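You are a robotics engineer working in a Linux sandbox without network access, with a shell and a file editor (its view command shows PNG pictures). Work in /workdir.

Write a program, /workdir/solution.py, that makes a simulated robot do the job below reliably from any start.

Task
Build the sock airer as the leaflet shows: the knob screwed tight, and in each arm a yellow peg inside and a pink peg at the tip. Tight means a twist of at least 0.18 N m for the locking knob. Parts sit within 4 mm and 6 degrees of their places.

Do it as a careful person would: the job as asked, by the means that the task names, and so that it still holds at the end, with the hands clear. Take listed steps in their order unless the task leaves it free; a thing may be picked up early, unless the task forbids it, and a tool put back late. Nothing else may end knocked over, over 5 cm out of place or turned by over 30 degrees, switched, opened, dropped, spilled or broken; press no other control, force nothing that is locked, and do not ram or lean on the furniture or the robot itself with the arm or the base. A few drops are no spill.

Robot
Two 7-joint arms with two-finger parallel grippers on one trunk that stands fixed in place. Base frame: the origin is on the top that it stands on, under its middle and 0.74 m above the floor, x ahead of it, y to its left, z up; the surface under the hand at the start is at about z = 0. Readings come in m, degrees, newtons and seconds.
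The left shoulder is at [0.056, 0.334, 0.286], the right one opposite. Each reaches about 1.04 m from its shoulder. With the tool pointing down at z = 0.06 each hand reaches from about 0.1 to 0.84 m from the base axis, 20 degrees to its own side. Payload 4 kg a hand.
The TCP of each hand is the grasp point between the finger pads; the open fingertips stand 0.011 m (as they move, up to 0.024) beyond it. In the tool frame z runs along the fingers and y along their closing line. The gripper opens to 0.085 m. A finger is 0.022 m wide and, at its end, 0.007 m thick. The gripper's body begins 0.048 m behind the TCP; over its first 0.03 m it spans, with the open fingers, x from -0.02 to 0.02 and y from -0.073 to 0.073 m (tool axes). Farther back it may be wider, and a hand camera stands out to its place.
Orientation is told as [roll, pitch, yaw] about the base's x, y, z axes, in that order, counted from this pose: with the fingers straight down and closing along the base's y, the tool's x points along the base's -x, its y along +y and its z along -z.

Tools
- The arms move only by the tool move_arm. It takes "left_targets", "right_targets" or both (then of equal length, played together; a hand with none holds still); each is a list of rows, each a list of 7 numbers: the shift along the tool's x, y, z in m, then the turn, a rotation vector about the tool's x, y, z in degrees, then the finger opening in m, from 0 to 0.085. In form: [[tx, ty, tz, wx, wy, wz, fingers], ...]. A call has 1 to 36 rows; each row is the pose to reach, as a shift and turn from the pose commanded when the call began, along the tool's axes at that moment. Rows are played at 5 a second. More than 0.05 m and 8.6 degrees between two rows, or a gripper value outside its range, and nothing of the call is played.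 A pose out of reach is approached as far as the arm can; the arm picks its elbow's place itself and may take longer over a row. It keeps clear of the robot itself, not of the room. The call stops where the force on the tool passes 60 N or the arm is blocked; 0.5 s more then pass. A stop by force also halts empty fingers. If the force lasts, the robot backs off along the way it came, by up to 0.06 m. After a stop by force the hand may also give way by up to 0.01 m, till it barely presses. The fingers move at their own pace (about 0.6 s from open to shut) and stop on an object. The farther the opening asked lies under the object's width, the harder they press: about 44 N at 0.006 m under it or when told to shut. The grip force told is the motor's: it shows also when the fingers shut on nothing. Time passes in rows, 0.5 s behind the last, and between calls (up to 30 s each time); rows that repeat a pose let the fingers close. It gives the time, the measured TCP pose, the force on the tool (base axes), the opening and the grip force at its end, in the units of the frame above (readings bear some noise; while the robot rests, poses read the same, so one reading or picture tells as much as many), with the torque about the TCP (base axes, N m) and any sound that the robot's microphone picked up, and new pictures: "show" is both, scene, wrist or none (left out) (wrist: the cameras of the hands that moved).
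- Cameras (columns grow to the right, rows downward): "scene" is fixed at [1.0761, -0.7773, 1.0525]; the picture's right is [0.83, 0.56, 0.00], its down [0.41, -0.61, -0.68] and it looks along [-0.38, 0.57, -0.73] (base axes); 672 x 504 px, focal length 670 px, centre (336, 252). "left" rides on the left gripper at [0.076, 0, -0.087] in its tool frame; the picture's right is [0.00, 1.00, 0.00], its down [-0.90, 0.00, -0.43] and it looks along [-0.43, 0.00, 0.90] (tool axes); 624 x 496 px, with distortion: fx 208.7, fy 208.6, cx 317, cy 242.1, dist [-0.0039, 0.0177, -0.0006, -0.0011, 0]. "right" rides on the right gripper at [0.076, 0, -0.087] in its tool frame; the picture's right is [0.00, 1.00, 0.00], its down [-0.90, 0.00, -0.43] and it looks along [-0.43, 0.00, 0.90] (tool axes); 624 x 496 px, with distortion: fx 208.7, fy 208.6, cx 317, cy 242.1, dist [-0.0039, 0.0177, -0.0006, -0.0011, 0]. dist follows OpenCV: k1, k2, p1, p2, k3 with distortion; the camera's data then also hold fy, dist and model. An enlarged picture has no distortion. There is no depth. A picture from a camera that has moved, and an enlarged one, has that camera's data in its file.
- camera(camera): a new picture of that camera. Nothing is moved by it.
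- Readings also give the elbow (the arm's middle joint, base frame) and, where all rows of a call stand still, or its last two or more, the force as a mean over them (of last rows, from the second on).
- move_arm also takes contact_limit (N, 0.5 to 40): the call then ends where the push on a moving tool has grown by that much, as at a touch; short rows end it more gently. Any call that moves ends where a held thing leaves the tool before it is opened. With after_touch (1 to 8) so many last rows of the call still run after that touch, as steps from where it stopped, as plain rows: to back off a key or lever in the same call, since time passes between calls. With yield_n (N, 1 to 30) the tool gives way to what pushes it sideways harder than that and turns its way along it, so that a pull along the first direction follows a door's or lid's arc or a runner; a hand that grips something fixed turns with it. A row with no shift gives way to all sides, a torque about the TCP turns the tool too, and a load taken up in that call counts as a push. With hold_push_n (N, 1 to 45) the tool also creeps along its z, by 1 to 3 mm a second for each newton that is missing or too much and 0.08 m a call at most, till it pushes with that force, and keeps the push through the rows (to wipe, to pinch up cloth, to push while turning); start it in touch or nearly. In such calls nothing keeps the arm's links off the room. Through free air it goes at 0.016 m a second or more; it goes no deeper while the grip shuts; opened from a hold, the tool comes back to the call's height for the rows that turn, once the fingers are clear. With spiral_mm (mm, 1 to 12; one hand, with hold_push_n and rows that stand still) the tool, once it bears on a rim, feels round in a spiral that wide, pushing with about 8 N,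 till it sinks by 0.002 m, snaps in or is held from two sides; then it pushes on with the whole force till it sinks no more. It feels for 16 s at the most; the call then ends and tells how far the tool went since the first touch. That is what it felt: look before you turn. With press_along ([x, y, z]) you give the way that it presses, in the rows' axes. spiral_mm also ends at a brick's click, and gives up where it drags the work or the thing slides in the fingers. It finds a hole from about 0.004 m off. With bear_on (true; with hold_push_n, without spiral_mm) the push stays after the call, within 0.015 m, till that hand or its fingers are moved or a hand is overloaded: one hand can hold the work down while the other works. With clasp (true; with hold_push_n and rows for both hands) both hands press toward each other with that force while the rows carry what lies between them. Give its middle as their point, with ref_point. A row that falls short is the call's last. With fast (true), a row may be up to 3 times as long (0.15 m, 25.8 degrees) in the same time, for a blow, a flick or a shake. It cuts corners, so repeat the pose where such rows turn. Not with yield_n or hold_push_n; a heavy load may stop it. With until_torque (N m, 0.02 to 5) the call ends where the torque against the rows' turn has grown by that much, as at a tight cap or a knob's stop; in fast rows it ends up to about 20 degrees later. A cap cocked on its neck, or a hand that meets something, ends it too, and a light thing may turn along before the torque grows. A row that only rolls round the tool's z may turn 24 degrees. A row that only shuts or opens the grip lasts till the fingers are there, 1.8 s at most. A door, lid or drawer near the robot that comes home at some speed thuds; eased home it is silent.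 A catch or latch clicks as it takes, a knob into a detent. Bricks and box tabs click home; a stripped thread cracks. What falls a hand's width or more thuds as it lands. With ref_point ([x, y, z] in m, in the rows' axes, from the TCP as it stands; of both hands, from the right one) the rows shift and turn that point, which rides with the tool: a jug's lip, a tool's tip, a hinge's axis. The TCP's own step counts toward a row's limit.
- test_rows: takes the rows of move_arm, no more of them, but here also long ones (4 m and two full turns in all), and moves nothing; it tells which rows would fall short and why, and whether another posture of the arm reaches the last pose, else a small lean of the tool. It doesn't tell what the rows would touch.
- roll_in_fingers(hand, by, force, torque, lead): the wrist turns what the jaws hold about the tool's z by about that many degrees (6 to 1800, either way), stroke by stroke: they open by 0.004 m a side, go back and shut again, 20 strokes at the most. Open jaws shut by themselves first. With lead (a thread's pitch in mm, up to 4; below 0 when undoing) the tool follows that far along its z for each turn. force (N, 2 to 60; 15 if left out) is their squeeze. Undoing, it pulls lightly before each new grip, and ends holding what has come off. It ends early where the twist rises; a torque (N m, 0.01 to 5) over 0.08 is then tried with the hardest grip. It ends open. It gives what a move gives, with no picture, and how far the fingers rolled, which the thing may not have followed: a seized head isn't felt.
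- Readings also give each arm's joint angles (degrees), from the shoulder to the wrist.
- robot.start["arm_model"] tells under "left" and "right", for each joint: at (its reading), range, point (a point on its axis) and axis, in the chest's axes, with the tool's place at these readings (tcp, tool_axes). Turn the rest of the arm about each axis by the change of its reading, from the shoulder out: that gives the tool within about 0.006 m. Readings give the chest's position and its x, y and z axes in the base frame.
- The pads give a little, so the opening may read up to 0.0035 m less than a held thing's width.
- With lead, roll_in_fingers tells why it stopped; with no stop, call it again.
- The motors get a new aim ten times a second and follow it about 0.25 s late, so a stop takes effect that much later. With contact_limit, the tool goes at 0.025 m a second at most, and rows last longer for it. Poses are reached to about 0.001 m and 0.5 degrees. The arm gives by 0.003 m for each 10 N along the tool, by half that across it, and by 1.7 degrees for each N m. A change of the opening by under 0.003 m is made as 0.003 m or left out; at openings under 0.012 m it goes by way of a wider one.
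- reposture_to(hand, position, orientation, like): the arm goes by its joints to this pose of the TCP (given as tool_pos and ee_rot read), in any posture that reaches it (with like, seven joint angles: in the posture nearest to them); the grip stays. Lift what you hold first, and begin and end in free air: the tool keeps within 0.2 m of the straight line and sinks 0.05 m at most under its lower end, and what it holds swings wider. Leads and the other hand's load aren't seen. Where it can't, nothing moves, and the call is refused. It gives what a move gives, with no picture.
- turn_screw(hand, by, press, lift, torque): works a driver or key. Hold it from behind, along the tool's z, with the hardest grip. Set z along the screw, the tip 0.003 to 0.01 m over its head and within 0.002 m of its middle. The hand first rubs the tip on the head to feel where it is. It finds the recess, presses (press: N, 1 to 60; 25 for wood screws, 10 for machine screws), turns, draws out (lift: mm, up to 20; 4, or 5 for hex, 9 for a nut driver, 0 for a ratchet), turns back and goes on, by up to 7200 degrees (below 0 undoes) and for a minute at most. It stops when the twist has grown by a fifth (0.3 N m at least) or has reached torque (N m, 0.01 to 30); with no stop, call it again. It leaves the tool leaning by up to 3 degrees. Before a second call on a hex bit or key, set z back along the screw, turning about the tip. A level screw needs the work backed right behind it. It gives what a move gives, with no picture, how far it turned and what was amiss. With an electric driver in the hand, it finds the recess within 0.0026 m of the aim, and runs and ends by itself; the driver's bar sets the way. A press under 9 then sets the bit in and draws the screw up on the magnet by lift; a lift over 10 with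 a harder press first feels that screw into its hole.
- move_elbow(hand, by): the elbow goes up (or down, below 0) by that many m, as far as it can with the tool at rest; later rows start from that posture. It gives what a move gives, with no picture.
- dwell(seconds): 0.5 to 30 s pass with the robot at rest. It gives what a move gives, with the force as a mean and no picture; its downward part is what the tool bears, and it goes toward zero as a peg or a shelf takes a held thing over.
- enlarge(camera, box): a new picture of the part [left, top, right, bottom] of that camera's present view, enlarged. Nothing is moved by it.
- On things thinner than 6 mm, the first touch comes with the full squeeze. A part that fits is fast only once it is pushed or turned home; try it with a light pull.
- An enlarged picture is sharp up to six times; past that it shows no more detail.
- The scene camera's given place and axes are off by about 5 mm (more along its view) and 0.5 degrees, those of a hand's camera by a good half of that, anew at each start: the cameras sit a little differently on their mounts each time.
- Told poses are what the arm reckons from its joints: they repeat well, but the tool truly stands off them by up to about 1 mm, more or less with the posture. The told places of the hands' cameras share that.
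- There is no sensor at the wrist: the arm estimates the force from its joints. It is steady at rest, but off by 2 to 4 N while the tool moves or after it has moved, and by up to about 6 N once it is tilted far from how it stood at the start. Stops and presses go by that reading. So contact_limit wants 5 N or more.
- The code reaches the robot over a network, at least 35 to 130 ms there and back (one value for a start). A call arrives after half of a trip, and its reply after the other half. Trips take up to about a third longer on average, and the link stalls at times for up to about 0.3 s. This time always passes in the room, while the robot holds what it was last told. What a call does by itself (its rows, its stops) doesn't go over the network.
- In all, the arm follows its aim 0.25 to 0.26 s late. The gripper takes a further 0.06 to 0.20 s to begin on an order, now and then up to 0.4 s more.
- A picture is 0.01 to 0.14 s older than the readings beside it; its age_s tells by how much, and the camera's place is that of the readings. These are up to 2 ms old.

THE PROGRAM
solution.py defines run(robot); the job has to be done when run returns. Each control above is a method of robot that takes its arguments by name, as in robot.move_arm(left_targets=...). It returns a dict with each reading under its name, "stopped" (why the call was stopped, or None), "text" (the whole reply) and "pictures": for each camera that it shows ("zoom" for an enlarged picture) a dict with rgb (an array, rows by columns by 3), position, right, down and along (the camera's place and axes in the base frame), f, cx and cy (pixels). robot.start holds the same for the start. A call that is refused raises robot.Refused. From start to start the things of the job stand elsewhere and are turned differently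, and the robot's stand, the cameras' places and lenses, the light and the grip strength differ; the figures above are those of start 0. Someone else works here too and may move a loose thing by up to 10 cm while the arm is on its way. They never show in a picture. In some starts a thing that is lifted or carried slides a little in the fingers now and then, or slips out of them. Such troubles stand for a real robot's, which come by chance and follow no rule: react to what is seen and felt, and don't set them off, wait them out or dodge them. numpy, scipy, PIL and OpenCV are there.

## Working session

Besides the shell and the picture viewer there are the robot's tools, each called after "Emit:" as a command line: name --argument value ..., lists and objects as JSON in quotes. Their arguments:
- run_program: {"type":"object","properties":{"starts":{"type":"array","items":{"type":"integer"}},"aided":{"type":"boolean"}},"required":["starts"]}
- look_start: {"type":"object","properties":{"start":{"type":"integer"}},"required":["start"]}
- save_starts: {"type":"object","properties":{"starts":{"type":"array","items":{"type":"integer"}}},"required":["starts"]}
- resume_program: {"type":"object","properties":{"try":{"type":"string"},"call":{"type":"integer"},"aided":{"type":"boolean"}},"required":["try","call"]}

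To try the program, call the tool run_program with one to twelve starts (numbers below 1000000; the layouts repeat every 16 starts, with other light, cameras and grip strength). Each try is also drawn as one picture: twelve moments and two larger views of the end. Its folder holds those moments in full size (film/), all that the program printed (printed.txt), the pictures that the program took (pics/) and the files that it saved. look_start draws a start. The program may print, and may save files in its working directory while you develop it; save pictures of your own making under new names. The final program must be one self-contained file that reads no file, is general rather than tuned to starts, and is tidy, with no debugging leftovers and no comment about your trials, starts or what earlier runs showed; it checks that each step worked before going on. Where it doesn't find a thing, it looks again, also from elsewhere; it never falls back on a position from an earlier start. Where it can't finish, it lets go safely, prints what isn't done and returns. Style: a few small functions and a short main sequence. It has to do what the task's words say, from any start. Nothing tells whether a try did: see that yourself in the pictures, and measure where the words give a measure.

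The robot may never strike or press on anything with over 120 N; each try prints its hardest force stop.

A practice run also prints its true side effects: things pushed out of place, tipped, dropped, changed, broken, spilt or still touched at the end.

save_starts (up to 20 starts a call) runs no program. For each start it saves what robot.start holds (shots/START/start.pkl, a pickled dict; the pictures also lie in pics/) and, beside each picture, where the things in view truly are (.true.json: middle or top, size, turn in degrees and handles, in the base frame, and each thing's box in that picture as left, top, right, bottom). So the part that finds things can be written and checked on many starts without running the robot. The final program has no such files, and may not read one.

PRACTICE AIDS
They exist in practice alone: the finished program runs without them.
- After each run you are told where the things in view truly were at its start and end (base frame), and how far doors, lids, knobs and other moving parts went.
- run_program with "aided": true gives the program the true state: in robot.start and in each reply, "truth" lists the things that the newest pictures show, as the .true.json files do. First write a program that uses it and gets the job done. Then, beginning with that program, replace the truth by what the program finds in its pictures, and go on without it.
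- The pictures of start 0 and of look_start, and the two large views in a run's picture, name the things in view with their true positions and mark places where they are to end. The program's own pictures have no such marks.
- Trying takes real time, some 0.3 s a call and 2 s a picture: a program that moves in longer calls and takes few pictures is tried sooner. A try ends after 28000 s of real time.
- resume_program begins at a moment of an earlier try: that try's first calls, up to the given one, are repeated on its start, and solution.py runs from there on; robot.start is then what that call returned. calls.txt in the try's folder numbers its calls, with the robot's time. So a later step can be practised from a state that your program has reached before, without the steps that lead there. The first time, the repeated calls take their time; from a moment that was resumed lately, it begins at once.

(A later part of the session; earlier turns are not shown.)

```bash
cd /workdir && wc -l src/*.py && cat src/00_head.py src/10_geometry.py src/15_models.py
```

```text
   23 src/00_head.py
  189 src/10_geometry.py
   78 src/15_models.py
  260 src/20_vision.py
   94 src/30_kinematics.py
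  209 src/40_hand.py
   87 src/45_parts.py
  184 src/50_search.py
  201 src/60_plan.py
  273 src/70_room.py
  212 src/80_handling.py
   64 src/90_main.py
 1874 total
"""Builds the sock airer: hub, six arms, locking knob, six yellow and six pink pegs.

Every thing is a solid model that is fitted to the edges in the hand cameras' pictures. A part is
gripped where there is room, passed to the other hand if it lies the wrong way up, measured against
its seat in one picture, pushed home and looked at again. Poses are 4 x 4 matrices in the base frame,
in metres; the models' dimensions are in millimetres.
"""
import contextlib
import itertools
from collections import namedtuple
from functools import cached_property, lru_cache

import cv2
import numpy as np
from scipy import ndimage
from scipy.spatial import ConvexHull
from scipy.spatial.transform import Rotation

MM = 0.001
X, Y, Z = np.eye(3)
DOWN = np.diag([-1.0, 1.0, -1.0])


# ---------------------------------------------------------------- rigid motions

def turn(axis, degrees):
    """Rotation matrix about an axis."""
    return cv2.Rodrigues(unit(axis) * np.radians(degrees))[0]


def rotvec(R):
    return Rotation.from_matrix(R).as_rotvec()


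def unit(v):
    v = np.asarray(v, float)
    return v / np.maximum(np.linalg.norm(v, axis=-1, keepdims=True), 1e-12)


def pose(position=(0, 0, 0), R=np.eye(3)):
    T = np.eye(4)
    T[:3, :3], T[:3, 3] = R, position
    return T


def upright(position, yaw=0.0):
    return pose(position, turn(Z, yaw))


def levelled(T, z):
    """The pose set upright at a height."""
    return upright((*T[:2, 3], z), yaw_of(T))


def pointing(position, z):
    """Some pose whose z axis has the given direction."""
    z = unit(z)
    y = unit(np.cross(z, X if abs(z[0]) < 0.9 else Y))
    return pose(position, np.c_[np.cross(y, z), y, z])


def inverse(T):
    return pose(-T[:3, :3].T @ T[:3, 3], T[:3, :3].T)


def apply(T, points):
    return np.asarray(points) @ T[:3, :3].T + T[:3, 3]


def shifted(T, by):
    """The pose moved by a vector of the base frame."""
    return pose(T[:3, 3] + by, T[:3, :3])


def nudged(T, x):
    """The pose shifted by x[:3] and turned about its own origin by x[3:], in base axes."""
    return pose(T[:3, 3] + x[:3], cv2.Rodrigues(np.array(x[3:], float))[0] @ T[:3, :3])


def difference(A, B):
    """The nudge that takes pose B to pose A."""
    return np.r_[A[:3, 3] - B[:3, 3], rotvec(A[:3, :3] @ B[:3, :3].T)]


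def gap(A, B):
    """Distance in metres and angle in degrees between two poses."""
    x = difference(A, B)
    return np.linalg.norm(x[:3]), np.degrees(np.linalg.norm(x[3:]))


def yaw_of(T):
    return np.degrees(np.arctan2(T[1, 0], T[0, 0]))


def tilt_of(T):
    return np.degrees(np.arccos(np.clip(T[2, 2], -1, 1)))


# ---------------------------------------------------------------- solids

Edges = namedtuple("Edges", "points along n1 n2 sharp")


class Solid:
    """A union of convex pieces, each given by its corners in mm.

    Rims are the outlines of holes in flat faces, counter-clockwise as seen from outside.
    """

    def __init__(self, pieces, rims=(), step=2.0):
        self.hulls = [ConvexHull(np.asarray(piece) * MM) for piece in pieces]
        self.rims, self.step = [np.asarray(rim) * MM for rim in rims], step * MM
        planes = [np.unique(hull.equations.round(6), axis=0) for hull in self.hulls]
        self.planes = np.vstack(planes)
        self.first_plane = np.cumsum([0] + [len(p) for p in planes[:-1]])
        self.corners = np.vstack([hull.points[hull.vertices] for hull in self.hulls])
        self.middle, self.half = (self.corners.min(axis=0) + self.corners.max(axis=0)) / 2, np.ptp(self.corners, axis=0) / 2
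        self.radius = np.linalg.norm(self.corners - self.middle, axis=1).max()

    def distance(self, points):
        """Signed distance of points from the solid; outside it is a lower bound."""
        height = points @ self.planes[:, :3].T + self.planes[:, 3]
        return np.maximum.reduceat(height, self.first_plane, axis=1).min(axis=1)

    def nearest(self, points, limit):
        """The least distance of the points from the solid, up to a limit."""
        points = points[np.all(np.abs(points - self.middle) < self.half + max(limit, 0), axis=1)]
        return min(limit, self.distance(points).min()) if len(points) else limit

    def hides(self, points, eye, margin=0.0):
        """Whether the solid, grown by a margin, lies between each point and the eye."""
        height = points @ self.planes[:, :3].T + self.planes[:, 3] - margin
        slope = (eye - points) @ self.planes[:, :3].T
        slope[np.abs(slope) < 1e-12] = 1e-12
        crossing = -height / slope
        enter = np.maximum.reduceat(np.where(slope < 0, crossing, 0.0), self.first_plane, axis=1)
        leave = np.minimum.reduceat(np.where(slope > 0, crossing, 1.0), self.first_plane, axis=1)
        return np.any(np.minimum(leave, 1.0) > np.maximum(enter, 0.0), axis=1)

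    def _sample(self, lines):
        rows = []
        for a, b, n1, n2 in lines:
            count = int(np.ceil(np.linalg.norm(b - a) / self.step))
            rows += [np.r_[a + (b - a) * (k + 0.5) / count, (b - a) / count, n1, n2] for k in range(count)]
        return np.array(rows).reshape(-1, 4, 3)

    @cached_property
    def edges(self):
        """Points along the outer edges, each with its stretch of edge and the two faces' normals."""
        lines = []
        for hull in self.hulls:
            normals = hull.equations[:, :3]
            for i, k in np.ndindex(hull.neighbors.shape):
                j = hull.neighbors[i, k]
                if i < j and normals[i] @ normals[j] < 0.99999:
                    lines.append((*hull.points[np.delete(hull.simplices[i], k)], normals[i], normals[j]))
        rows = self._sample(lines)
        points, _, n1, n2 = rows.transpose(1, 0, 2)
        free = np.minimum(self.distance(points + MM * (0.2 * n1 - 0.05 * n2)),
                          self.distance(points + MM * (0.2 * n2 - 0.05 * n1))) > 0
        sharp = np.sum(n1 * n2, axis=1)[free] < np.cos(np.radians(35))
        rims = self._sample((a, b, *[unit(np.cross(rim[1] - rim[0], rim[2] - rim[1]))] * 2)
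                            for rim in self.rims for a, b in zip(rim, np.roll(rim, -1, axis=0)))
        return Edges(*np.vstack([rows[free], rims]).transpose(1, 0, 2), np.r_[sharp, np.ones(len(rims), bool)])

    @cached_property
    def skin(self):
        """Corners and edge points, thinned out: they stand for the solid in tests for room."""
        points = np.vstack([self.corners, self.edges.points])
        return points[np.sort(np.unique(np.round(points / self.step), axis=0, return_index=True)[1])]


def rect(x0, x1, half_y, z):
    return np.array([[x0, -half_y, z], [x1, -half_y, z], [x1, half_y, z], [x0, half_y, z]], float)


def box(x0, x1, y0, y1, z0, z1):
    return np.array([[x, y, z] for x in (x0, x1) for y in (y0, y1) for z in (z0, z1)], float)


def loft(*sections):
    """Corners of a stack of rectangles (x0, x1, half_y, z)."""
    return np.vstack([rect(*section) for section in sections])


def lathe(*profile, sides=24):
    """Corners of a stack of regular polygons (radius, z); a hexagon's radius goes to its flats."""
    angle = (np.arange(sides) + 0.5) * 2 * np.pi / sides
    scale = 1 / np.cos(np.pi / 6) if sides == 6 else 1.0
    return np.vstack([np.c_[scale * r * np.cos(angle), scale * r * np.sin(angle), np.full(sides, z)]
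                      for r, z in profile])


def rounded(corners, radius):
    """Corners of a box with rounded edges."""
    octant = [[np.cos(a) * np.cos(e), np.sin(a) * np.cos(e), np.sin(e)]
              for e in np.radians([0, 30, 60]) for a in np.radians([0, 30, 60, 90])] + [Z]
    outward = np.sign(corners - corners.mean(axis=0))
    return np.vstack([c + radius * s * (np.array(octant) - 1) for c, s in zip(corners, outward)])


def sixfold(corners):
    return [corners @ turn(Z, 60 * k).T for k in range(6)]


def tray(half_x, half_y):
    """Floor and four walls."""
    return [box(-half_x + 3, half_x - 3, -half_y + 3, half_y - 3, 0, 4)] + [
        piece * flip for flip in (1, [-1, -1, 1])
        for piece in (box(half_x - 5, half_x, -half_y, half_y, 3, 14), box(-half_x, half_x, half_y - 5, half_y, 3, 14))]


# ---------------------------------------------------------------- the things

COLLAR_TOP, STUD_TOP, HUB_HEIGHT, BAR_HEIGHT, SOCKET_RADIUS = 104.6, 154.4, 26.0, 10.0, 22.75
INNER_HOLE, OUTER_HOLE = 49.9, 91.8
SLOTS = [(x, y) for x in (-5, 40, 85) for y in (-66, -22, 22, 66)]
HOLDER_TOP = 38.0

STAND_PIECES = [lathe((78, 0), (79.4, 0.8), (80, 2.4), (80, 8.4), (79.4, 9.8), (78, 10.4), (9, 16.4), sides=48),
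                lathe((9, 12), (9, 102)), lathe((15, 100.6), (15, COLLAR_TOP)),
                lathe((7.5, 104.4), (7.5, 127.8), (5.5, 130.4), sides=6), lathe((4, 129), (4, 152.4), (3, STUD_TOP))]
STAND, HEXAGON, STUD = Solid(STAND_PIECES), Solid(STAND_PIECES[3:4], step=1), Solid(STAND_PIECES[4:], step=1)
HUB = Solid([lathe((15.25, 0), (15.25, HUB_HEIGHT), sides=6)] + sixfold(box(12, 30.75, -8, 8, 0, HUB_HEIGHT)),
            [lathe((7.8, HUB_HEIGHT), sides=6), lathe((7.8, 0), sides=6)[::-1]]
            + sixfold(rect(SOCKET_RADIUS - 6.5, SOCKET_RADIUS + 6.5, 6.5, HUB_HEIGHT)))
ARM = Solid([[[x, side * y, z] for x, y in ((-6, 7), (36, 9.5), (101.8, 9.5), (106.8, 5))
              for side in (-1, 1) for z in (0, BAR_HEIGHT)],
             loft((-5, 5, 5, 1), (-5, 5, 5, -18), (-3.55, 3.55, 3.55, -21))],
            [rect(x - 7.1, x + 7.1, 4.6, z)[::way] for x in (INNER_HOLE, OUTER_HOLE)
             for z, way in ((BAR_HEIGHT, 1), (0, -1))])
KNOB = Solid([lathe((27, 0), (27, 4), sides=48), lathe((16.5, 1), (16.5, 22), (12, 26), sides=32)])
PEG = Solid([rounded(box(-10.5, 10.5, -6, 6, 0, 15), 2),
             loft((-6.5, 6.5, 4, 1), (-6.5, 6.5, 4, -24), (-3.55, 3.55, 2.75, -33))], step=1.5)
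PEG_TRAY = Solid(tray(137.5, 112.5) + [box(-26, 106, -90, 90, 3, HOLDER_TOP)],
                 [rect(x - 4.6, x + 4.6, 7.1, HOLDER_TOP) + [0, y, 0] for x, y in SLOTS], step=6)
ARM_TRAY = Solid(tray(147.5, 97.5) + [box(-123, 123, y - 4, y + 4, 3, 28) for y in (-30, 50)], step=6)
LEAFLET = Solid([loft((-195, 2, 210, 0), (-160, -150, 210, 265))], step=10)
COLUMN, UPPER_ARM, FOREARM = (Solid([lathe((radius, -40), (radius, length + 40), sides=10)], step=20)
                              for radius, length in ((52, 286), (58, 421), (55, 314)))


def fingertip(opening):
    """How far the fingertips stand beyond the TCP, in mm, at an opening in mm."""
    return 24 - 57.15 + np.sqrt(57.15 ** 2 - (opening / 2 - 5.85) ** 2)


@lru_cache(maxsize=None)
def gripper(opening):
    """The hand in its tool frame at an opening in whole mm: fingers, palm, cameras and wrist."""
    tip, y = fingertip(opening), opening / 2
    finger = [box(-11, 11, y, y + 6.5, tip - 37.5, tip),
              np.vstack([box(-7.5, 7.5, y + 6, y + 11, tip - 38, tip - 6), box(-7.5, 7.5, y + 6, y + 13.5, tip - 38, tip - 11)]),
              np.vstack([box(-14, 14, y, y + 16, tip - 38, tip - 36), box(-14, 14, y, y + 31, tip - 52, tip - 46)]),
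              np.vstack([box(-14, 14, y + 18, y + 31, tip - 52, tip - 48), box(-14, 14, 45, 68, -95, -70)]),
              np.vstack([box(-18, 18, y, y + 14, tip - 48, tip - 44), box(-20, 20, 6, 20, -88, -70)])]
    body = [loft((-18, 18, 18, -49), (-20, 20, 42, -80), (-20, 20, 42, -100)),
            lathe((34, -98), (40, -108), (40, -290), sides=10), box(-53, -28, -15, 15, -120, -83),
            box(36, 82, -46, 46, -160, -136), loft((72, 97, 13, -104), (36, 75, 13, -128), (84, 88, 13, -92))]
    return Solid(finger + [piece * [1, -1, 1] for piece in finger] + body, step=5)


class Body:
    """A thing in the room: its solid, its pose and, where it has a telling one, its colour."""

    def __init__(self, solid, T, colour=None):
        self.solid, self.T, self.colour = solid, T, colour

    @property
    def middle(self):
        return apply(self.T, self.solid.middle)

    @property
    def bottom(self):
        return apply(self.T, self.solid.corners)[:, 2].min()

    def at(self, T):
        return Body(self.solid, T, self.colour)


def clearance(body, others, limit):
    """The least distance from a body to the others and to the table, up to a limit."""
    least, local = min(limit, body.bottom), inverse(body.T)
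    for other in others:
        D = local @ other.T
        outside = np.maximum(np.abs(apply(D, other.solid.middle) - body.solid.middle) - body.solid.half, 0)
        if np.linalg.norm(outside) < other.solid.radius + limit:
            least = body.solid.nearest(apply(D, other.solid.skin), least)
            least = other.solid.nearest(apply(inverse(D), body.solid.skin), least)
    return least
```

```bash
cd /workdir && cat src/20_vision.py src/30_kinematics.py
```

```text
# ---------------------------------------------------------------- pictures and model fitting

def ramp(value, low, high):
    return np.clip((value - low) / (high - low), 0, 1)


class View:
    """A picture without distortion, its camera's pose, and the hands that stood in the way."""

    def __init__(self, picture, mount=np.eye(4), hands=()):
        axes = Rotation.from_matrix(np.c_[picture["right"], picture["down"], picture["along"]]).as_matrix()
        self.told = pose(picture["position"], axes)
        self.T, self.hands = self.told @ mount, list(hands)
        self.f, self.centre = picture["f"], np.array([picture["cx"], picture["cy"]]) - 0.5
        self.image = cv2.GaussianBlur(picture["rgb"].astype(np.float32), (0, 0), 0.8)
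        self.size = np.array(self.image.shape[1::-1])
        self.tints, self.ridge_maps = {}, {}

    @property
    def eye(self):
        return self.T[:3, 3]

    def project(self, points):
        p = apply(inverse(self.T), points)
        return self.f * p[..., :2] / np.maximum(p[..., 2:], 1e-3) + self.centre

    def shows(self, uv, border=4):
        return np.all((uv > border) & (uv < self.size - 1 - border), axis=-1)

    def pixels_per_mm(self, point):
        return self.f * MM / np.linalg.norm(point - self.eye)

    def rays(self, uv):
        uv = np.asarray(uv, float)
        return unit(np.concatenate([(uv - self.centre) / self.f, np.ones_like(uv[..., :1])], axis=-1) @ self.T[:3, :3].T)

    def ground(self, uv, z):
        """Where the pixels' rays come down to a height."""
        rays = self.rays(uv)
        return self.eye + rays * (z - self.eye[2]) / np.minimum(rays[..., 2:], -0.05)

    def cover(self, bodies, margin):
        """A coarse mask of the pixels whose view of the table the bodies block."""
        uv = np.stack(np.meshgrid(*(np.arange(0, length, 4) + 1.5 for length in self.size)), axis=2)
        mask = hidden(self.ground(uv, 0.0).reshape(-1, 3), self.eye, bodies, margin).reshape(uv.shape[:2])
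        return np.kron(mask, np.ones((4, 4), bool))[:self.size[1], :self.size[0]]

    @cached_property
    def tone(self):
        """A picture in which the green table is dark, grey things lighter and white ones lightest."""
        r, g = np.log(self.image[..., 0] + 12), np.log(self.image[..., 1] + 12)
        return r + 1.5 * np.minimum(r - g, 0.1)

    def ridges(self, slack):
        """At half size and for twelve directions: how surely an edge runs that way within slack pixels."""
        if slack not in self.ridge_maps:
            small = cv2.pyrDown(self.image)
            gx, gy = (cv2.Sobel(small, -1, *order) / (8 * (small.mean(axis=2, keepdims=True) + 40)) for order in ((1, 0), (0, 1)))
            whole = np.sum(gx ** 2 + gy ** 2, axis=2) + 1e-9
            across = [np.sum((gx * np.cos(a) - gy * np.sin(a)) ** 2, axis=2) for a in np.radians(np.arange(0, 180, 15))]
            sure = [ramp(part / whole, 0.8, 0.93) * whole / (whole + 0.05 ** 2) for part in across]
            self.ridge_maps[slack] = np.array([cv2.GaussianBlur(cv2.dilate(layer, np.ones((3, 3)), iterations=slack // 2),
                                                                (0, 0), 0.5 + slack / 3) for layer in sure])
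        return self.ridge_maps[slack]

    def tint(self, colour):
        """For each pixel, from 0 to 1, how surely it has that colour."""
        if colour not in self.tints:
            r, g, b = np.moveaxis(self.image / (self.image.max(axis=2, keepdims=True) + 12), 2, 0)
            tint = {"yellow": lambda: ramp(np.minimum(r + 0.05, g + 0.1) - b, 0.33, 0.43),
                    "pink": lambda: ramp(np.minimum(r - g, r + b - 2 * g), 0.07, 0.12),
                    "blue": lambda: ramp(b - np.maximum(r, g), 0.1, 0.22)}[colour]().astype(np.float32)
            glare = self.image.min(axis=2) > 205
            self.tints[colour] = np.where(glare, cv2.morphologyEx(tint, cv2.MORPH_CLOSE, np.ones((9, 9))), tint)
        return self.tints[colour]


def sample(image, uv):
    uv = uv.astype(np.float32)
    return cv2.remap(image, uv[..., 0], uv[..., 1], cv2.INTER_LINEAR, borderMode=cv2.BORDER_REPLICATE)


def hidden(points, eye, bodies, margin=0.5 * MM):
    """Whether any of the bodies lies between each point and the eye."""
    result = np.zeros(len(points), bool)
    rays = points - eye
    for body in bodies:
        along = np.clip((rays @ (body.middle - eye)) / np.sum(rays * rays, axis=1), 0, 1)
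        near = np.linalg.norm(eye + along[:, None] * rays - body.middle, axis=1) < body.solid.radius + margin
        near &= ~result
        if near.any():
            local = inverse(body.T)
            result[near] = body.solid.hides(apply(local, points[near]), apply(local, eye), margin)
    return result


def visible_edges(body, view, others):
    """The body's edge points that the view should show, and which of them are on an outline."""
    edges, eye = body.solid.edges, apply(inverse(body.T), view.eye)
    sight = unit(eye - edges.points)
    face1, face2 = np.sum(sight * edges.n1, axis=1), np.sum(sight * edges.n2, axis=1)
    outline = face1 * face2 < 0
    i = np.flatnonzero(outline | (edges.sharp & (np.minimum(face1, face2) > 0.08)))
    i = i[view.shows(view.project(apply(body.T, edges.points[i])))]
    i = i[~body.solid.hides(edges.points[i], eye, -0.03 * MM)]
    i = i[~hidden(apply(body.T, edges.points[i]), view.eye, [*others, *view.hands])]
    return i, outline[i]


Match = namedtuple("Match", "slope offset weight found length")


def match_edges(body, view, visible, sigma):
    """Looks across each visible edge point for the picture's edge, some sigma pixels to either side.

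    Gives the pixels that the point moves for a nudge of the body, the pixels that it should move,
    a weight, how well an edge was found there (0 to 1) and the pixels of edge that it stands for.
    """
    (i, outline), edges, R = visible, body.solid.edges, body.T[:3, :3]
    points = apply(body.T, edges.points[i])
    uv = view.project(points)
    tangent = view.project(points + edges.along[i] @ R.T) - uv
    length, tangent = np.linalg.norm(tangent, axis=1), unit(tangent)
    normal = tangent[:, ::-1] * [-1, 1]
    local = apply(inverse(view.T), points)
    slope = np.c_[normal, -np.sum(normal * local[:, :2], axis=1) / local[:, 2]] @ view.T[:3, :3].T
    slope *= view.f / local[:, 2:]
    outward = np.where(np.sum(slope * ((edges.n1 + edges.n2)[i] @ R.T), axis=1) < 0, -1, 1)[:, None]
    normal, slope = normal * outward, slope * outward

    steps = np.arange(-int(2.5 * sigma + 4), int(2.5 * sigma + 4) + 1)
    line = uv[:, None] + steps[:, None] * normal[:, None]
    profile = sum(sample(view.image, line + k * tangent[:, None]) for k in (-1.5, 0, 1.5)) / 3
    gradient = np.linalg.norm(profile[:, 2:] - profile[:, :-2], axis=2) / 2
    before, here, after = gradient[:, :-2], gradient[:, 1:-1], gradient[:, 2:]
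    peak = (here >= before) & (here > after)
    offset = steps[2:-2] + peak * 0.5 * (before - after) / np.minimum(before - 2 * here + after, -1e-6)
    contrast = (here / (profile[:, 2:-2].mean(axis=2) + 40)) ** 2
    found = contrast / (contrast + 0.025 ** 2)
    if body.colour:
        tint = sample(view.tint(body.colour), line)
        inner, outer = tint[:, :-4], tint[:, 4:]
        found = np.where(outline[:, None], np.maximum(found * (0.1 + 0.9 * inner) * (1 - 0.4 * outer), inner - outer),
                         found * (0.1 + 0.9 * np.maximum(inner, outer)))
    found = found * peak * np.exp(-0.5 * (offset / sigma) ** 2)
    best = np.arange(len(i)), found.argmax(axis=1)
    length = np.minimum(length, 20) * np.where(outline, 1.0, 0.6)
    return Match(np.c_[slope, np.cross(points - body.T[:3, 3], slope)], offset[best],
                 found[best] * length / (8 * sigma ** 2), found[best], length)


def robust_step(slope, offset, weight, sigma, stiffness, pull):
    """The nudge that best explains the edge offsets, against a spring that pulls to the prior pose."""
    x = np.zeros(slope.shape[1])
    for k in range(3):
        w = weight / (1 + ((offset - slope @ x) / (sigma * (1.5, 0.8, 0.5)[k])) ** 2)
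        x = np.linalg.solve(slope.T @ (slope * w[:, None]) + stiffness, slope.T @ (w * offset) + stiffness @ pull)
    return x


def spring(mm, degrees, axes=np.eye(3)):
    """Stiffness of a prior on a pose, from its spread along and about the given axes."""
    spread = np.r_[np.broadcast_to(mm, 3) * MM, np.radians(np.broadcast_to(degrees, 3))]
    both = np.kron(np.eye(2), axes)
    return both @ np.diag(spread ** -2.0) @ both.T


def search_widths(first, last):
    count = int(np.ceil(np.log(first / last) / np.log(1.6)))
    return [first, *np.geomspace(first, last, count + 1), last]


class Fit(namedtuple("Fit", "T score seen")):
    """A pose, the share of the body's visible edges that were found there, and the mm of edge in view."""

    @property
    def evidence(self):
        return (self.score - 0.35) * self.seen


def slide(body, view, others, reach, count=1):
    """Slides the body across the view, by up to reach (mm), to places where its edges roughly meet the picture's."""
    (i, outline), edges, scale = visible_edges(body, view, others), body.solid.edges, view.pixels_per_mm(body.middle)
    if not len(i):
        return []
    uv, ahead = (view.project(apply(body.T, edges.points[i] + k * edges.along[i])) for k in (0, 1))
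    way = np.rint(np.arctan2(*(ahead - uv).T) / np.pi * 12).astype(int) % 12
    length = np.linalg.norm(ahead - uv, axis=1) / scale * np.where(outline, 1.0, 0.6)
    shifts = np.array(list(itertools.product(np.arange(-reach, reach + 0.1, 1.25), repeat=2)))
    x, y = np.clip(np.rint((uv + scale * shifts[:, None]) / 2).astype(int), 0, view.size // 2 - 1).T
    score = length @ view.ridges(round(0.45 * scale))[way[:, None], y, x] / length.sum()
    places = []
    for _ in range(count):
        best = score.argmax()
        places.append(Fit(shifted(body.T, view.T[:3, :2] @ shifts[best] * MM), score[best], length.sum()))
        score[np.linalg.norm(shifts - shifts[best], axis=1) < 2] = 0
    return places


def fit(body, views, others=(), stiffness=spring(5, 10), search=2.0):
    """Fits the body's pose to the edges in the views, looking up to about twice search (mm) away."""
    moved, finest = body.at(body.T), 0.15 if len(views) == 1 else 0.3
    for k, width in enumerate(search_widths(search, finest)):
        if k % 2 == 0:
            shown = [(view, visible_edges(moved, view, others)) for view in views]
            shown = [(view, visible) for view, visible in shown if len(visible[0])]
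        if not shown:
            return Fit(body.T, 0.0, 0.0)
        scales = [view.pixels_per_mm(moved.middle) for view, _ in shown]
        sigmas = [max(width * scale, 1.2) for scale in scales]
        matches = [match_edges(moved, view, visible, sigma) for (view, visible), sigma in zip(shown, sigmas)]
        slope, offset, weight, found, length = (np.concatenate(column) for column in zip(*matches))
        counts = [len(m.offset) for m in matches]
        moved.T = nudged(moved.T, robust_step(slope, offset, weight, np.repeat(sigmas, counts), stiffness,
                                              difference(body.T, moved.T)))
    return Fit(moved.T, found @ length / length.sum(), np.sum(length / np.repeat(scales, counts)))


def best_fit(body, starts, views, others, stiffness, search, enough=1.0):
    """The best of the fits from several starting poses; it stops at one that is good enough."""
    fits = []
    for T in starts:
        fits.append(fit(body.at(T), views, others, stiffness, search))
        if fits[-1].score >= enough:
            break
    return max(fits, key=lambda found: found.evidence, default=Fit(body.T, 0.0, 0.0))


def refit(body, view, others, stiffness, reach, turns=()):
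    """Fits a body that should be within reach (mm) of its pose, or of that pose turned in one of the given ways."""
    slid = [found for R in (np.eye(3), *turns) for found in
            slide(body.at(pose(body.middle, R @ body.T[:3, :3]) @ pose(-body.solid.middle)), view, others, reach, 3)]
    ray, starts = unit(body.middle - view.eye), []
    give = stiffness[:3, :3] @ ray / (ray @ stiffness[:3, :3] @ ray)
    for found in sorted(slid, key=lambda found: -found.evidence)[:5]:
        starts.append(shifted(found.T, -ray * (give @ (apply(found.T, body.solid.middle) - body.middle))))
    return best_fit(body, [body.T, *starts], [view], others, stiffness, 1.5, 0.93)


def calibrate(body, views, stiffness):
    """How a hand camera truly sits against its told place, from its views of one body at rest."""
    mount, moved = np.eye(4), body.at(body.T)
    both = np.block([[stiffness, np.zeros((6, 6))], [np.zeros((6, 6)), spring(4, 0.3)]])
    for width in search_widths(8.0, 0.25):
        columns = []
        for view in views:
            view.T = view.told @ mount
            sigma = max(width * view.pixels_per_mm(moved.middle), 1.2)
            m = match_edges(moved, view, visible_edges(moved, view, ()), sigma)
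            R, lever = view.told[:3, :3], np.cross(np.eye(3), view.eye - moved.T[:3, 3])
            carried = np.block([[R, lever @ R], [np.zeros((3, 3)), R]])
            columns.append((np.c_[m.slope, -m.slope @ carried], m.offset, m.weight, np.full(len(m.offset), sigma)))
        x = robust_step(*map(np.concatenate, zip(*columns)), both,
                        np.r_[difference(body.T, moved.T), difference(np.eye(4), mount)])
        moved.T, mount = nudged(moved.T, x[:6]), nudged(mount, x[6:])
    for view in views:
        view.T = view.told @ mount
    return mount, moved.T


# ---------------------------------------------------------------- arm kinematics

def turns(axis, radians):
    """Rotation matrices about one axis for an array of angles."""
    K = np.cross(np.eye(3), axis)
    a = np.asarray(radians)[..., None, None]
    return np.eye(3) + np.sin(a) * K + (1 - np.cos(a)) * (K @ K)


class Kinematics:
    """Forward and inverse kinematics of one arm, for many postures at once."""

    def __init__(self, start, side):
        model = start["arm_model"][side]
        chest = pose(start["chest position"], np.array(start["chest axes"]).T)
        self.limit = np.array(model["range"], float)
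        self.axes = unit(model["axis"]) @ chest[:3, :3].T
        self.points = apply(chest, model["point"])
        self.tool = chest @ pose(model["tcp"], np.array(model["tool_axes"]).T)
        tool, points, axes = self.forward(-np.array([model["at"]]))
        self.tool, self.points, self.axes = tool[0], points[0], axes[0]
        self.sign = np.sign(self.axes[:, 1] + self.axes[:, 2])
        self.shoulder = np.r_[self.points[0, :2], self.points[1, 2]]
        self.upper, self.fore, self.hand = np.diff([*self.points[[1, 3, 5], 2], self.tool[2, 3]])

    def forward(self, q):
        """Tool poses, joint places and joint axes for postures in degrees."""
        R, p = np.tile(np.eye(3), (len(q), 1, 1)), np.zeros((len(q), 3))
        points, axes = [], []
        for axis, point, angle in zip(self.axes, self.points, np.radians(q).T):
            points.append(R @ point + p)
            axes.append(R @ axis)
            R = R @ turns(axis, angle)
            p = points[-1] - R @ point
        T = np.tile(np.eye(4), (len(q), 1, 1))
        T[:, :3, :3], T[:, :3, 3] = R, p
        return T @ self.tool, np.stack(points, 1), np.stack(axes, 1)

    def settle(self, q, T, steps=3):
        """Moves postures onto tool poses by the least joint motion, as the robot does."""
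        for _ in range(steps):
            now, points, axes = self.forward(q)
            error = np.c_[T[:, :3, 3] - now[:, :3, 3], rotvec(T[:, :3, :3] @ now[:, :3, :3].transpose(0, 2, 1))]
            J = np.concatenate([np.cross(axes, now[:, None, :3, 3] - points), axes], axis=2)
            move = J @ np.linalg.solve(J.transpose(0, 2, 1) @ J + 1e-5 * np.eye(6), error[..., None])
            q = q + np.clip(np.degrees(move[..., 0]), -20, 20)
        return q

    def solve(self, T, swivel):
        """Postures for tool poses, with the elbow swung from straight up by so many degrees."""
        reach = self.wrists(T)
        length = np.clip(np.linalg.norm(reach, axis=1, keepdims=True), 0.15, self.upper + self.fore - 0.002)
        u = unit(reach)
        up = unit(Z - u * u[:, 2:])
        out = np.cos(np.radians(swivel))[:, None] * up + np.sin(np.radians(swivel))[:, None] * np.cross(u, up)
        ahead = (self.upper ** 2 - self.fore ** 2 + length ** 2) / (2 * length)
        elbow = ahead * u + np.sqrt(self.upper ** 2 - ahead ** 2) * out
        R, q = np.tile(np.eye(3), (len(T), 1, 1)), []
        for link in (elbow, length * u - elbow, T[:, :3, 2]):
            d = np.einsum("nij,ni->nj", R, unit(link))
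            way = np.where(np.sum(d[:, :2] * u[:, :2], axis=1) < -0.1 * np.hypot(d[:, 0], d[:, 1]), -1, 1) if not q else 1
            q += [np.arctan2(way * d[:, 1], way * d[:, 0]), way * np.arccos(np.clip(d[:, 2], -1, 1))]
            R = R @ turns(Z, q[-2]) @ turns(Y, q[-1])
        rest = R.transpose(0, 2, 1) @ T[:, :3, :3] @ self.tool[:3, :3].T
        q.append(np.arctan2(rest[:, 1, 0], rest[:, 0, 0]))
        return self.settle(np.degrees(np.stack(q, 1)) * self.sign, T)

    def margin(self, q, T):
        """Degrees that postures keep from the joints' ends; negative where the pose is missed."""
        missed = np.linalg.norm(self.forward(q)[0][:, :3, 3] - T[:, :3, 3], axis=1) > 0.002
        room = np.minimum(q - self.limit[:, 0], self.limit[:, 1] - q)
        room[:, 3] = np.minimum(room[:, 3], q[:, 3] - 14)
        return np.where(missed, -90.0, room.min(axis=1))

    def wrists(self, T):
        """Where the wrist stands from the shoulder for tool poses."""
        return T[:, :3, 3] - self.hand * T[:, :3, 2] - self.shoulder

    def stretch(self, T):
        return np.linalg.norm(self.wrists(T), axis=1)

    def within(self, T, near, far):
        """Tool poses moved level, as far as needed, so that the wrist keeps between two distances."""
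        wrist, moved = self.wrists(T), T.copy()
        level = np.sqrt(np.maximum(np.clip(self.stretch(T), near, far) ** 2 - wrist[:, 2] ** 2, 0.01))
        moved[:, :2, 3] += unit(wrist[:, :2]) * level[:, None] - wrist[:, :2]
        return moved

    def strain(self, T):
        """A rough cost of tool poses near the table: leaning, stretching and rolling to the wrist's end."""
        stretch, lean = self.stretch(T), np.degrees(np.arccos(np.clip(-T[:, 2, 2], -1, 1)))
        rolled = -np.sum(unit(T[:, :2, 0]) * unit(self.wrists(T)[:, :2]), axis=1)
        cost = (lean / 25) ** 2 + 4 * (ramp(rolled, 0.7, 1) + ramp(stretch, 0.66, 0.72) + ramp(-stretch, -0.33, -0.27))
        return np.where((lean > 56) | (stretch > 0.72) | (stretch < 0.27), np.inf, cost)
```

```bash
cd /workdir && cat src/40_hand.py src/45_parts.py
```

```text
# ---------------------------------------------------------------- hands

OPEN = 85
CAMERA = pose((0.076, 0, -0.087), np.c_[Y, unit([-0.903, 0, -0.43]), unit([-0.43, 0, 0.903])])


class Trouble(Exception):
    """A step did not go as planned."""


def back(T, distance):
    """The tool pose drawn back along the fingers."""
    return shifted(T, -distance * T[:3, 2])


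def straight(A, B, step=0.045):
    """Rows on the straight way from pose A to pose B, without A."""
    length, angle = gap(A, B)
    count = max(1, int(np.ceil(max(length / step, angle / 8.2))))
    return [nudged(A, difference(B, A) * k / count) for k in range(1, count + 1)]


def swings(A, B):
    """Two ways from pose A to pose B that turn about the vertical, one each way round."""
    D = B[:3, :3] @ A[:3, :3].T
    yaw = np.degrees(np.arctan2(D[1, 0] - D[0, 1], D[0, 0] + D[1, 1]))
    rest = difference(pose(B[:3, 3], turn(Z, -yaw) @ B[:3, :3]), A)
    for angle in np.radians([yaw, yaw - np.copysign(360, yaw)]):
        count = 1 + int(max(np.linalg.norm(rest[:3]) / 0.04, np.hypot(angle, np.linalg.norm(rest[3:])) / 0.135))
        yield [nudged(nudged(A, rest * s), np.r_[0, 0, 0, 0, 0, angle * s]) for s in np.linspace(0, 1, count + 1)]


class Hand:
    """One arm with its gripper and its camera. Openings are in mm."""

    def __init__(self, robot, readings, side):
        self.robot, self.readings, self.side = robot, readings, side
        self.kinematics, self.lens = Kinematics(robot.start, side), robot.start["pictures"][side]
        self.column = Body(COLUMN, pose(self.kinematics.shoulder * [1, 1, 0]))
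        self.mount, self.calibrated, self.asked, self.other = np.eye(4), False, OPEN, None
        self.held, self.hold = None, None

    def call(self, control, **arguments):
        reply = getattr(self.robot, control)(**arguments)
        self.readings.update(reply)
        if self.held:
            self.held.T = self.T @ self.hold
        return reply

    def read(self, name):
        return np.array(self.readings[f"{self.side}_{name}"], float)

    @property
    def T(self):
        return pose(self.read("tool_pos"), Rotation.from_euler("xyz", self.read("ee_rot"), True).as_matrix() @ DOWN)

    @property
    def opening(self):
        return int(np.clip(round(float(self.read("opening")) / MM), 0, OPEN))

    @property
    def force(self):
        return self.read("wrist_force")

    def limbs(self, q):
        """The forearm and the upper arm in a posture."""
        joints = self.kinematics.forward(q[None])[1][0]
        shoulder, elbow, wrist = self.kinematics.shoulder, joints[3], joints[5]
        return [Body(FOREARM, pointing(elbow, wrist - elbow)), Body(UPPER_ARM, pointing(shoulder, elbow - shoulder))]

    @property
    def bodies(self):
        return [Body(gripper(self.opening), self.T), *self.limbs(self.read("joint angles")), self.column]

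    def lookout(self, inward=-30, pitch=0):
        """A high pose ahead of the shoulder, turned toward the other hand by so many degrees."""
        ahead = turn(Z, inward if self.side == "right" else -inward)
        return pose(self.column.T[:3, 3] + ahead @ [0.42 + pitch / 500, 0, 0.36], ahead @ turn(Z, 180) @ DOWN @ turn(Y, pitch))

    @cached_property
    def parked_bodies(self):
        return [Body(gripper(OPEN), self.lookout()), *self.limbs(self.postures([self.lookout()])[0]), self.column]

    def take(self, part):
        """From now on the part rides with the tool, where it is now."""
        self.held, self.hold = part, inverse(self.T) @ part.T

    def play(self, poses, opening=None, **options):
        """Moves through the poses; gives the reason if the robot stopped on the way."""
        self.asked = self.asked if opening is None else min(opening, OPEN)
        for first in range(0, len(poses), 36):
            rows = [[*map(float, np.r_[D[:3, 3], np.degrees(rotvec(D[:3, :3]))]), self.asked * MM]
                    for D in inverse(self.T) @ np.array(poses[first:first + 36])]
            stopped = self.call("move_arm", **{f"{self.side}_targets": rows}, **options)["stopped"]
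            if self.held and self.opening < 4:
                raise Trouble("the part slipped out of the fingers")
            if stopped:
                return stopped
        return None

    def line(self, T, step=0.045, **options):
        return self.play(straight(self.T, T, step), **options)

    def trim(self, T):
        """Goes to a pose nearby and takes out the small error that a move leaves."""
        for _ in range(3):
            length, angle = gap(T, self.T)
            if length < 0.35 * MM and angle < 0.3:
                break
            self.line(T)

    def fingers(self, opening):
        self.play([self.T], opening)

    def postures(self, poses):
        """Postures that reach the first pose and go on to the others, the easiest first."""
        swivels = np.array([0.0, -20, 20, -40, 40, -65, 65])
        T = np.repeat(poses[0][None], len(swivels), axis=0)
        first = q = self.kinematics.solve(T, swivels)
        margin = self.kinematics.margin(q, T)
        for following in poses[1:]:
            q = self.kinematics.settle(q, T := np.repeat(following[None], len(q), axis=0), 4)
            margin = np.minimum(margin, self.kinematics.margin(q, T))
        return [first[i] for i in np.argsort(np.abs(swivels) / 4 - np.minimum(margin, 20)) if margin[i] > 5]

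    def room(self, T, q, obstacles, limit):
        """How far the arm and what it holds keep from the obstacles in a pose and posture."""
        moving = [Body(gripper(max(self.opening, self.asked)), T)] + ([self.held.at(T @ self.hold)] if self.held else [])
        return min(*(clearance(body, [*obstacles, self.column], limit) for body in moving),
                   *(clearance(body, obstacles, limit) for body in self.limbs(q)))

    def routes(self, goal):
        """Rows to the goal, over the things on the table or else direct, with the wrist kept in reach."""
        start, stretch = self.T, self.kinematics.stretch
        ends = stretch(np.array([start, goal]))
        for lead, height in itertools.product((0, 0.1), (0.23, 0.32, 0.42, 0.0)):
            first, last = (back(T, lead * (T[2, 3] < 0.2)) for T in (start, goal))
            for swing in swings(*(shifted(T, Z * max(0, height - T[2, 3])) for T in (first, last))):
                way = [start]
                for T in (first, *self.kinematics.within(np.array(swing), min(0.3, *ends), max(0.69, *ends)), last):
                    if min(np.dot(gap(T, end), (1, MM)) for end in (way[-1], goal)) > 0.002:
                        way.append(T)
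                yield [T for A, B in zip(way, [*way[1:], goal]) for T in straight(A, B)]

    def route(self, goal, obstacles, onward):
        """The first route on which the joints stay in range and nothing is touched, or None."""
        begin = self.read("joint angles")
        allowed = self.room(self.T, begin, obstacles, 0.012)
        for rows in self.routes(goal):
            poses = rows + [T for A, B in zip([goal, *onward], onward) for T in straight(A, B)]
            postures = [begin]
            for T in poses:
                postures.append(self.kinematics.settle(postures[-1][None], T[None], 2)[0])
            margins = self.kinematics.margin(np.array(postures), np.array([self.T, *poses]))
            if margins[1:].min() < min(3, margins[0] - 1) or np.abs(np.diff(postures, axis=0)).max() > 30:
                continue
            least = min(allowed, self.room(goal, postures[len(rows)], obstacles, 0.012)) - 0.002
            if all(self.room(T, q, obstacles, 0.012) > max(least, min(0, allowed - 0.002)) for T, q in zip(rows, postures[1:])):
                return rows
        return None

    def travel(self, goal, things, opening=None, onward=()):
        """Goes to a pose in free air, in a posture from which the onward poses can be reached."""
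        obstacles = [thing for thing in things if thing is not self.held] + self.other.bodies
        self.asked = self.asked if opening is None or self.held else min(opening, OPEN)
        rows = self.route(goal, obstacles, onward)
        if rows is None:
            self.change_posture(goal, obstacles, onward)
            rows = self.route(goal, obstacles, onward)
        if rows is None or self.play(rows) or gap(self.T, goal)[0] > 0.005:
            raise Trouble(f"the {self.side} hand found no way to its goal")

    def change_posture(self, goal, obstacles, onward):
        """Goes by the joints, high over the table, to a posture that suits the goal."""
        def high(T):
            return self.kinematics.within(shifted(T, Z * max(0, 0.36 - T[2, 3]))[None], 0.33, 0.66)[0]

        self.play(self.route(high(self.T), obstacles, ()) or [])
        above = high(goal)
        for q in self.postures([above, goal, *onward]):
            if self.room(above, q, obstacles, 0.02) > 0.015:
                try:
                    self.call("reposture_to", hand=self.side, position=above[:3, 3].tolist(), like=q.tolist(),
                              orientation=Rotation.from_matrix(above[:3, :3] @ DOWN).as_euler("xyz", True).tolist())
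                    return
                except self.robot.Refused:
                    continue

    def look(self, point=None, radius=1.0):
        """A picture of the surroundings of a point, or of all that the camera sees."""
        x, y, depth = Z if point is None else apply(inverse(self.T @ CAMERA @ self.mount), point)
        size, scale = np.array(self.lens["rgb"].shape[1::-1]), self.lens["f"] / max(depth, 0.02)
        half = size / size[1] * np.clip(np.inf if point is None else radius * scale, size[1] / 12, size[1] / 2)
        centre = np.clip([x * scale + self.lens["cx"], y * scale + self.lens["cy"]], half, size - half)
        reply = self.call("enlarge", camera=self.side, box=[int(v) for v in np.r_[centre - half, centre + half]])
        return View(reply["pictures"]["zoom"], self.mount, self.bodies[:1] + self.other.bodies)

    def vantages(self, point, distance, things, pitches=(0, -25, 20, -45)):
        """Tool poses from which the camera sees a point clear of the fingers, the handiest first."""
        poses = []
        for yaw, pitch in itertools.product(range(0, 360, 30), pitches):
            R = turn(Z, yaw) @ DOWN @ turn(Y, pitch)
            poses.append(pose(point - R @ (distance * unit([-0.2, 0, 1]) + CAMERA[:3, 3]), R))
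        poses = np.array(poses)
        cost = self.kinematics.strain(poses) + [gap(T, self.T)[1] / 60 for T in poses]
        obstacles = [thing for thing in things if thing not in (self.held, self.other.held)] + self.other.parked_bodies
        for i in np.argsort(cost)[:np.isfinite(cost).sum()]:
            if any(self.room(poses[i], q, obstacles, 0.02) > 0.015 for q in self.postures([poses[i]])[:2]):
                yield poses[i]
# ---------------------------------------------------------------- parts, their grips and their seats

Grasp = namedtuple("Grasp", "T width cost family")
Offset = namedtuple("Offset", "aside above angle spin")
Site = namedtuple("Site", "centre across up half_across half_up width cost")


class Kind:
    """One kind of part, with lengths in mm.

    Spins are the turns that leave it the same. Entry is how far it goes into its seat, and shorts are how far
    from home the hand may leave it. From there it is driven home with the fingertips at a point and an opening.
    """

    def __init__(self, name, solid, colour, count, spins, sites, entry, shorts, drive):
        self.name, self.solid, self.colour, self.count, self.sites = name, solid, colour, count, sites
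        self.spins = [upright((0, 0, 0), 360 * k / spins) for k in range(spins)]
        self.entry, self.shorts, self.drive = entry * MM, np.array(shorts) * MM, drive

    @cached_property
    def grasps(self):
        """Tool poses in the part's frame: all round each pair of faces, with the pads at several depths."""
        result = []
        for number, site in enumerate(self.sites):
            face = np.array([a * site.half_across * site.across + b * site.half_up * site.up
                             for a, b in itertools.product(np.linspace(-0.9, 0.9, 10), repeat=2)])
            closing = np.cross(site.across, site.up)
            for angle, y in itertools.product(range(0, 360, 15), (1, -1)):
                z = turn(closing, angle) @ -site.up
                R = np.c_[np.cross(y * closing, z), y * closing, z]
                for aside, depth in itertools.product((0, -7, 7), (-1, 1.5, 3.5, 5.5, 8, 12)):
                    covered = np.mean((np.abs(face @ R[:, 0] - aside) < 11) & (face @ z < depth))
                    tcp = (site.centre + R @ [aside, 0, depth - fingertip(site.width)]) * MM
                    if covered > 0.28:
                        cost = site.cost + 4 * (1 - covered) ** 2 + 0.1 * abs(aside) + 0.02 * abs(depth - 5.5)
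                        result.append(Grasp(pose(tcp, R), round(site.width), cost, (number, angle, y)))
        return result

    @cached_property
    def grasp_table(self):
        return np.array([g.T for g in self.grasps]), np.array([g.cost for g in self.grasps])


def around(count, z, half_across, half_up, width, cost=0.0):
    """Gripping sites across a part's upright axis, in evenly spread directions."""
    return [Site(Z * z, turn(Z, 180 * k / count) @ Y, Z, half_across, half_up, width, cost) for k in range(count)]


PEG_SITES = [Site(Z * 7.5, X, Z, 9.5, 6.5, 12, 0), Site(Z * 7.5, Y, Z, 5, 6.5, 21, 0.2),
             Site(Z * -16, X, Z, 6.5, 8, 8, 0.6), Site(Z * -16, Y, Z, 4, 8, 13, 0.6), Site(Z * -9, X, Y, 3.5, 2.7, 48, 4)]
ARM_SITES = [*(Site(X * x + Z * 5, X, Z, 11, 5, width, cost)
               for x, width, cost in ((8, 16, 1.5), (47, 19, 0), (68, 19, 0.8), (90, 19, 1.6))),
             *(Site(X * x + Z * 5, X, Y, 11, 9, 10, cost) for x, cost in ((22, 0.4), (47, 0), (70, 0.3), (94, 0.6))),
             *(Site(X * x + Z * 5, X, turn(X, roll) @ Z, 11, 1.5, 21.5, 4) for x in (47, 68) for roll in (-28, 28)),
             *around(2, -11, 5, 7, 10, 1.5)]
KNOB_SITES = around(6, 15, 3, 7, 33) + around(6, 2, 3, 2, 54, 1.5)

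HUBS = Kind("hub", HUB, "blue", 1, 6, around(3, 17, 8, 9, 61.5), 25.8, [0], ((0, 0, 26), 20))
ARMS = Kind("arm", ARM, None, 6, 1, ARM_SITES, 21, [0], ((6, 0, 10), 0))
KNOBS = Kind("locking knob", KNOB, "blue", 1, 12, KNOB_SITES, 13.8, [7.8], ((0, 0, 12), 48))
YELLOW_PEGS = Kind("yellow peg", PEG, "yellow", 6, 2, PEG_SITES, 33, [0, 9], ((0, 0, 15), 0))
PINK_PEGS = Kind("pink peg", PEG, "pink", 6, 2, PEG_SITES, 33, [0, 9], ((0, 0, 15), 0))
KINDS = [HUBS, ARMS, KNOBS, YELLOW_PEGS, PINK_PEGS]


class Part(Body):
    def __init__(self, kind, T):
        super().__init__(kind.solid, T, kind.colour)
        self.kind, self.mishaps = kind, 0


class Seat:
    """A place for a part on the body that takes it: a position in mm and a turn, in that body's frame."""

    def __init__(self, kind, holder, position, yaw=0.0):
        self.kind, self.holder, self.part, self.home = kind, holder, None, False
        self.place = upright((0, 0, 0), yaw) @ pose(np.array(position) * MM)

    @property
    def T(self):
        return self.holder.T @ self.place

    def offset(self, T):
        """How a part at a pose stands to the seat: metres aside, metres above, degrees turned, and the nearest spin."""
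        spin = min(self.kind.spins, key=lambda spin: gap(T, self.T @ spin)[1])
        shift = T[:3, 3] - self.T[:3, 3]
        return Offset(np.linalg.norm(shift[:2]), shift[2], tilt_of(T) if self.kind is KNOBS else gap(T, self.T @ spin)[1], spin)
```

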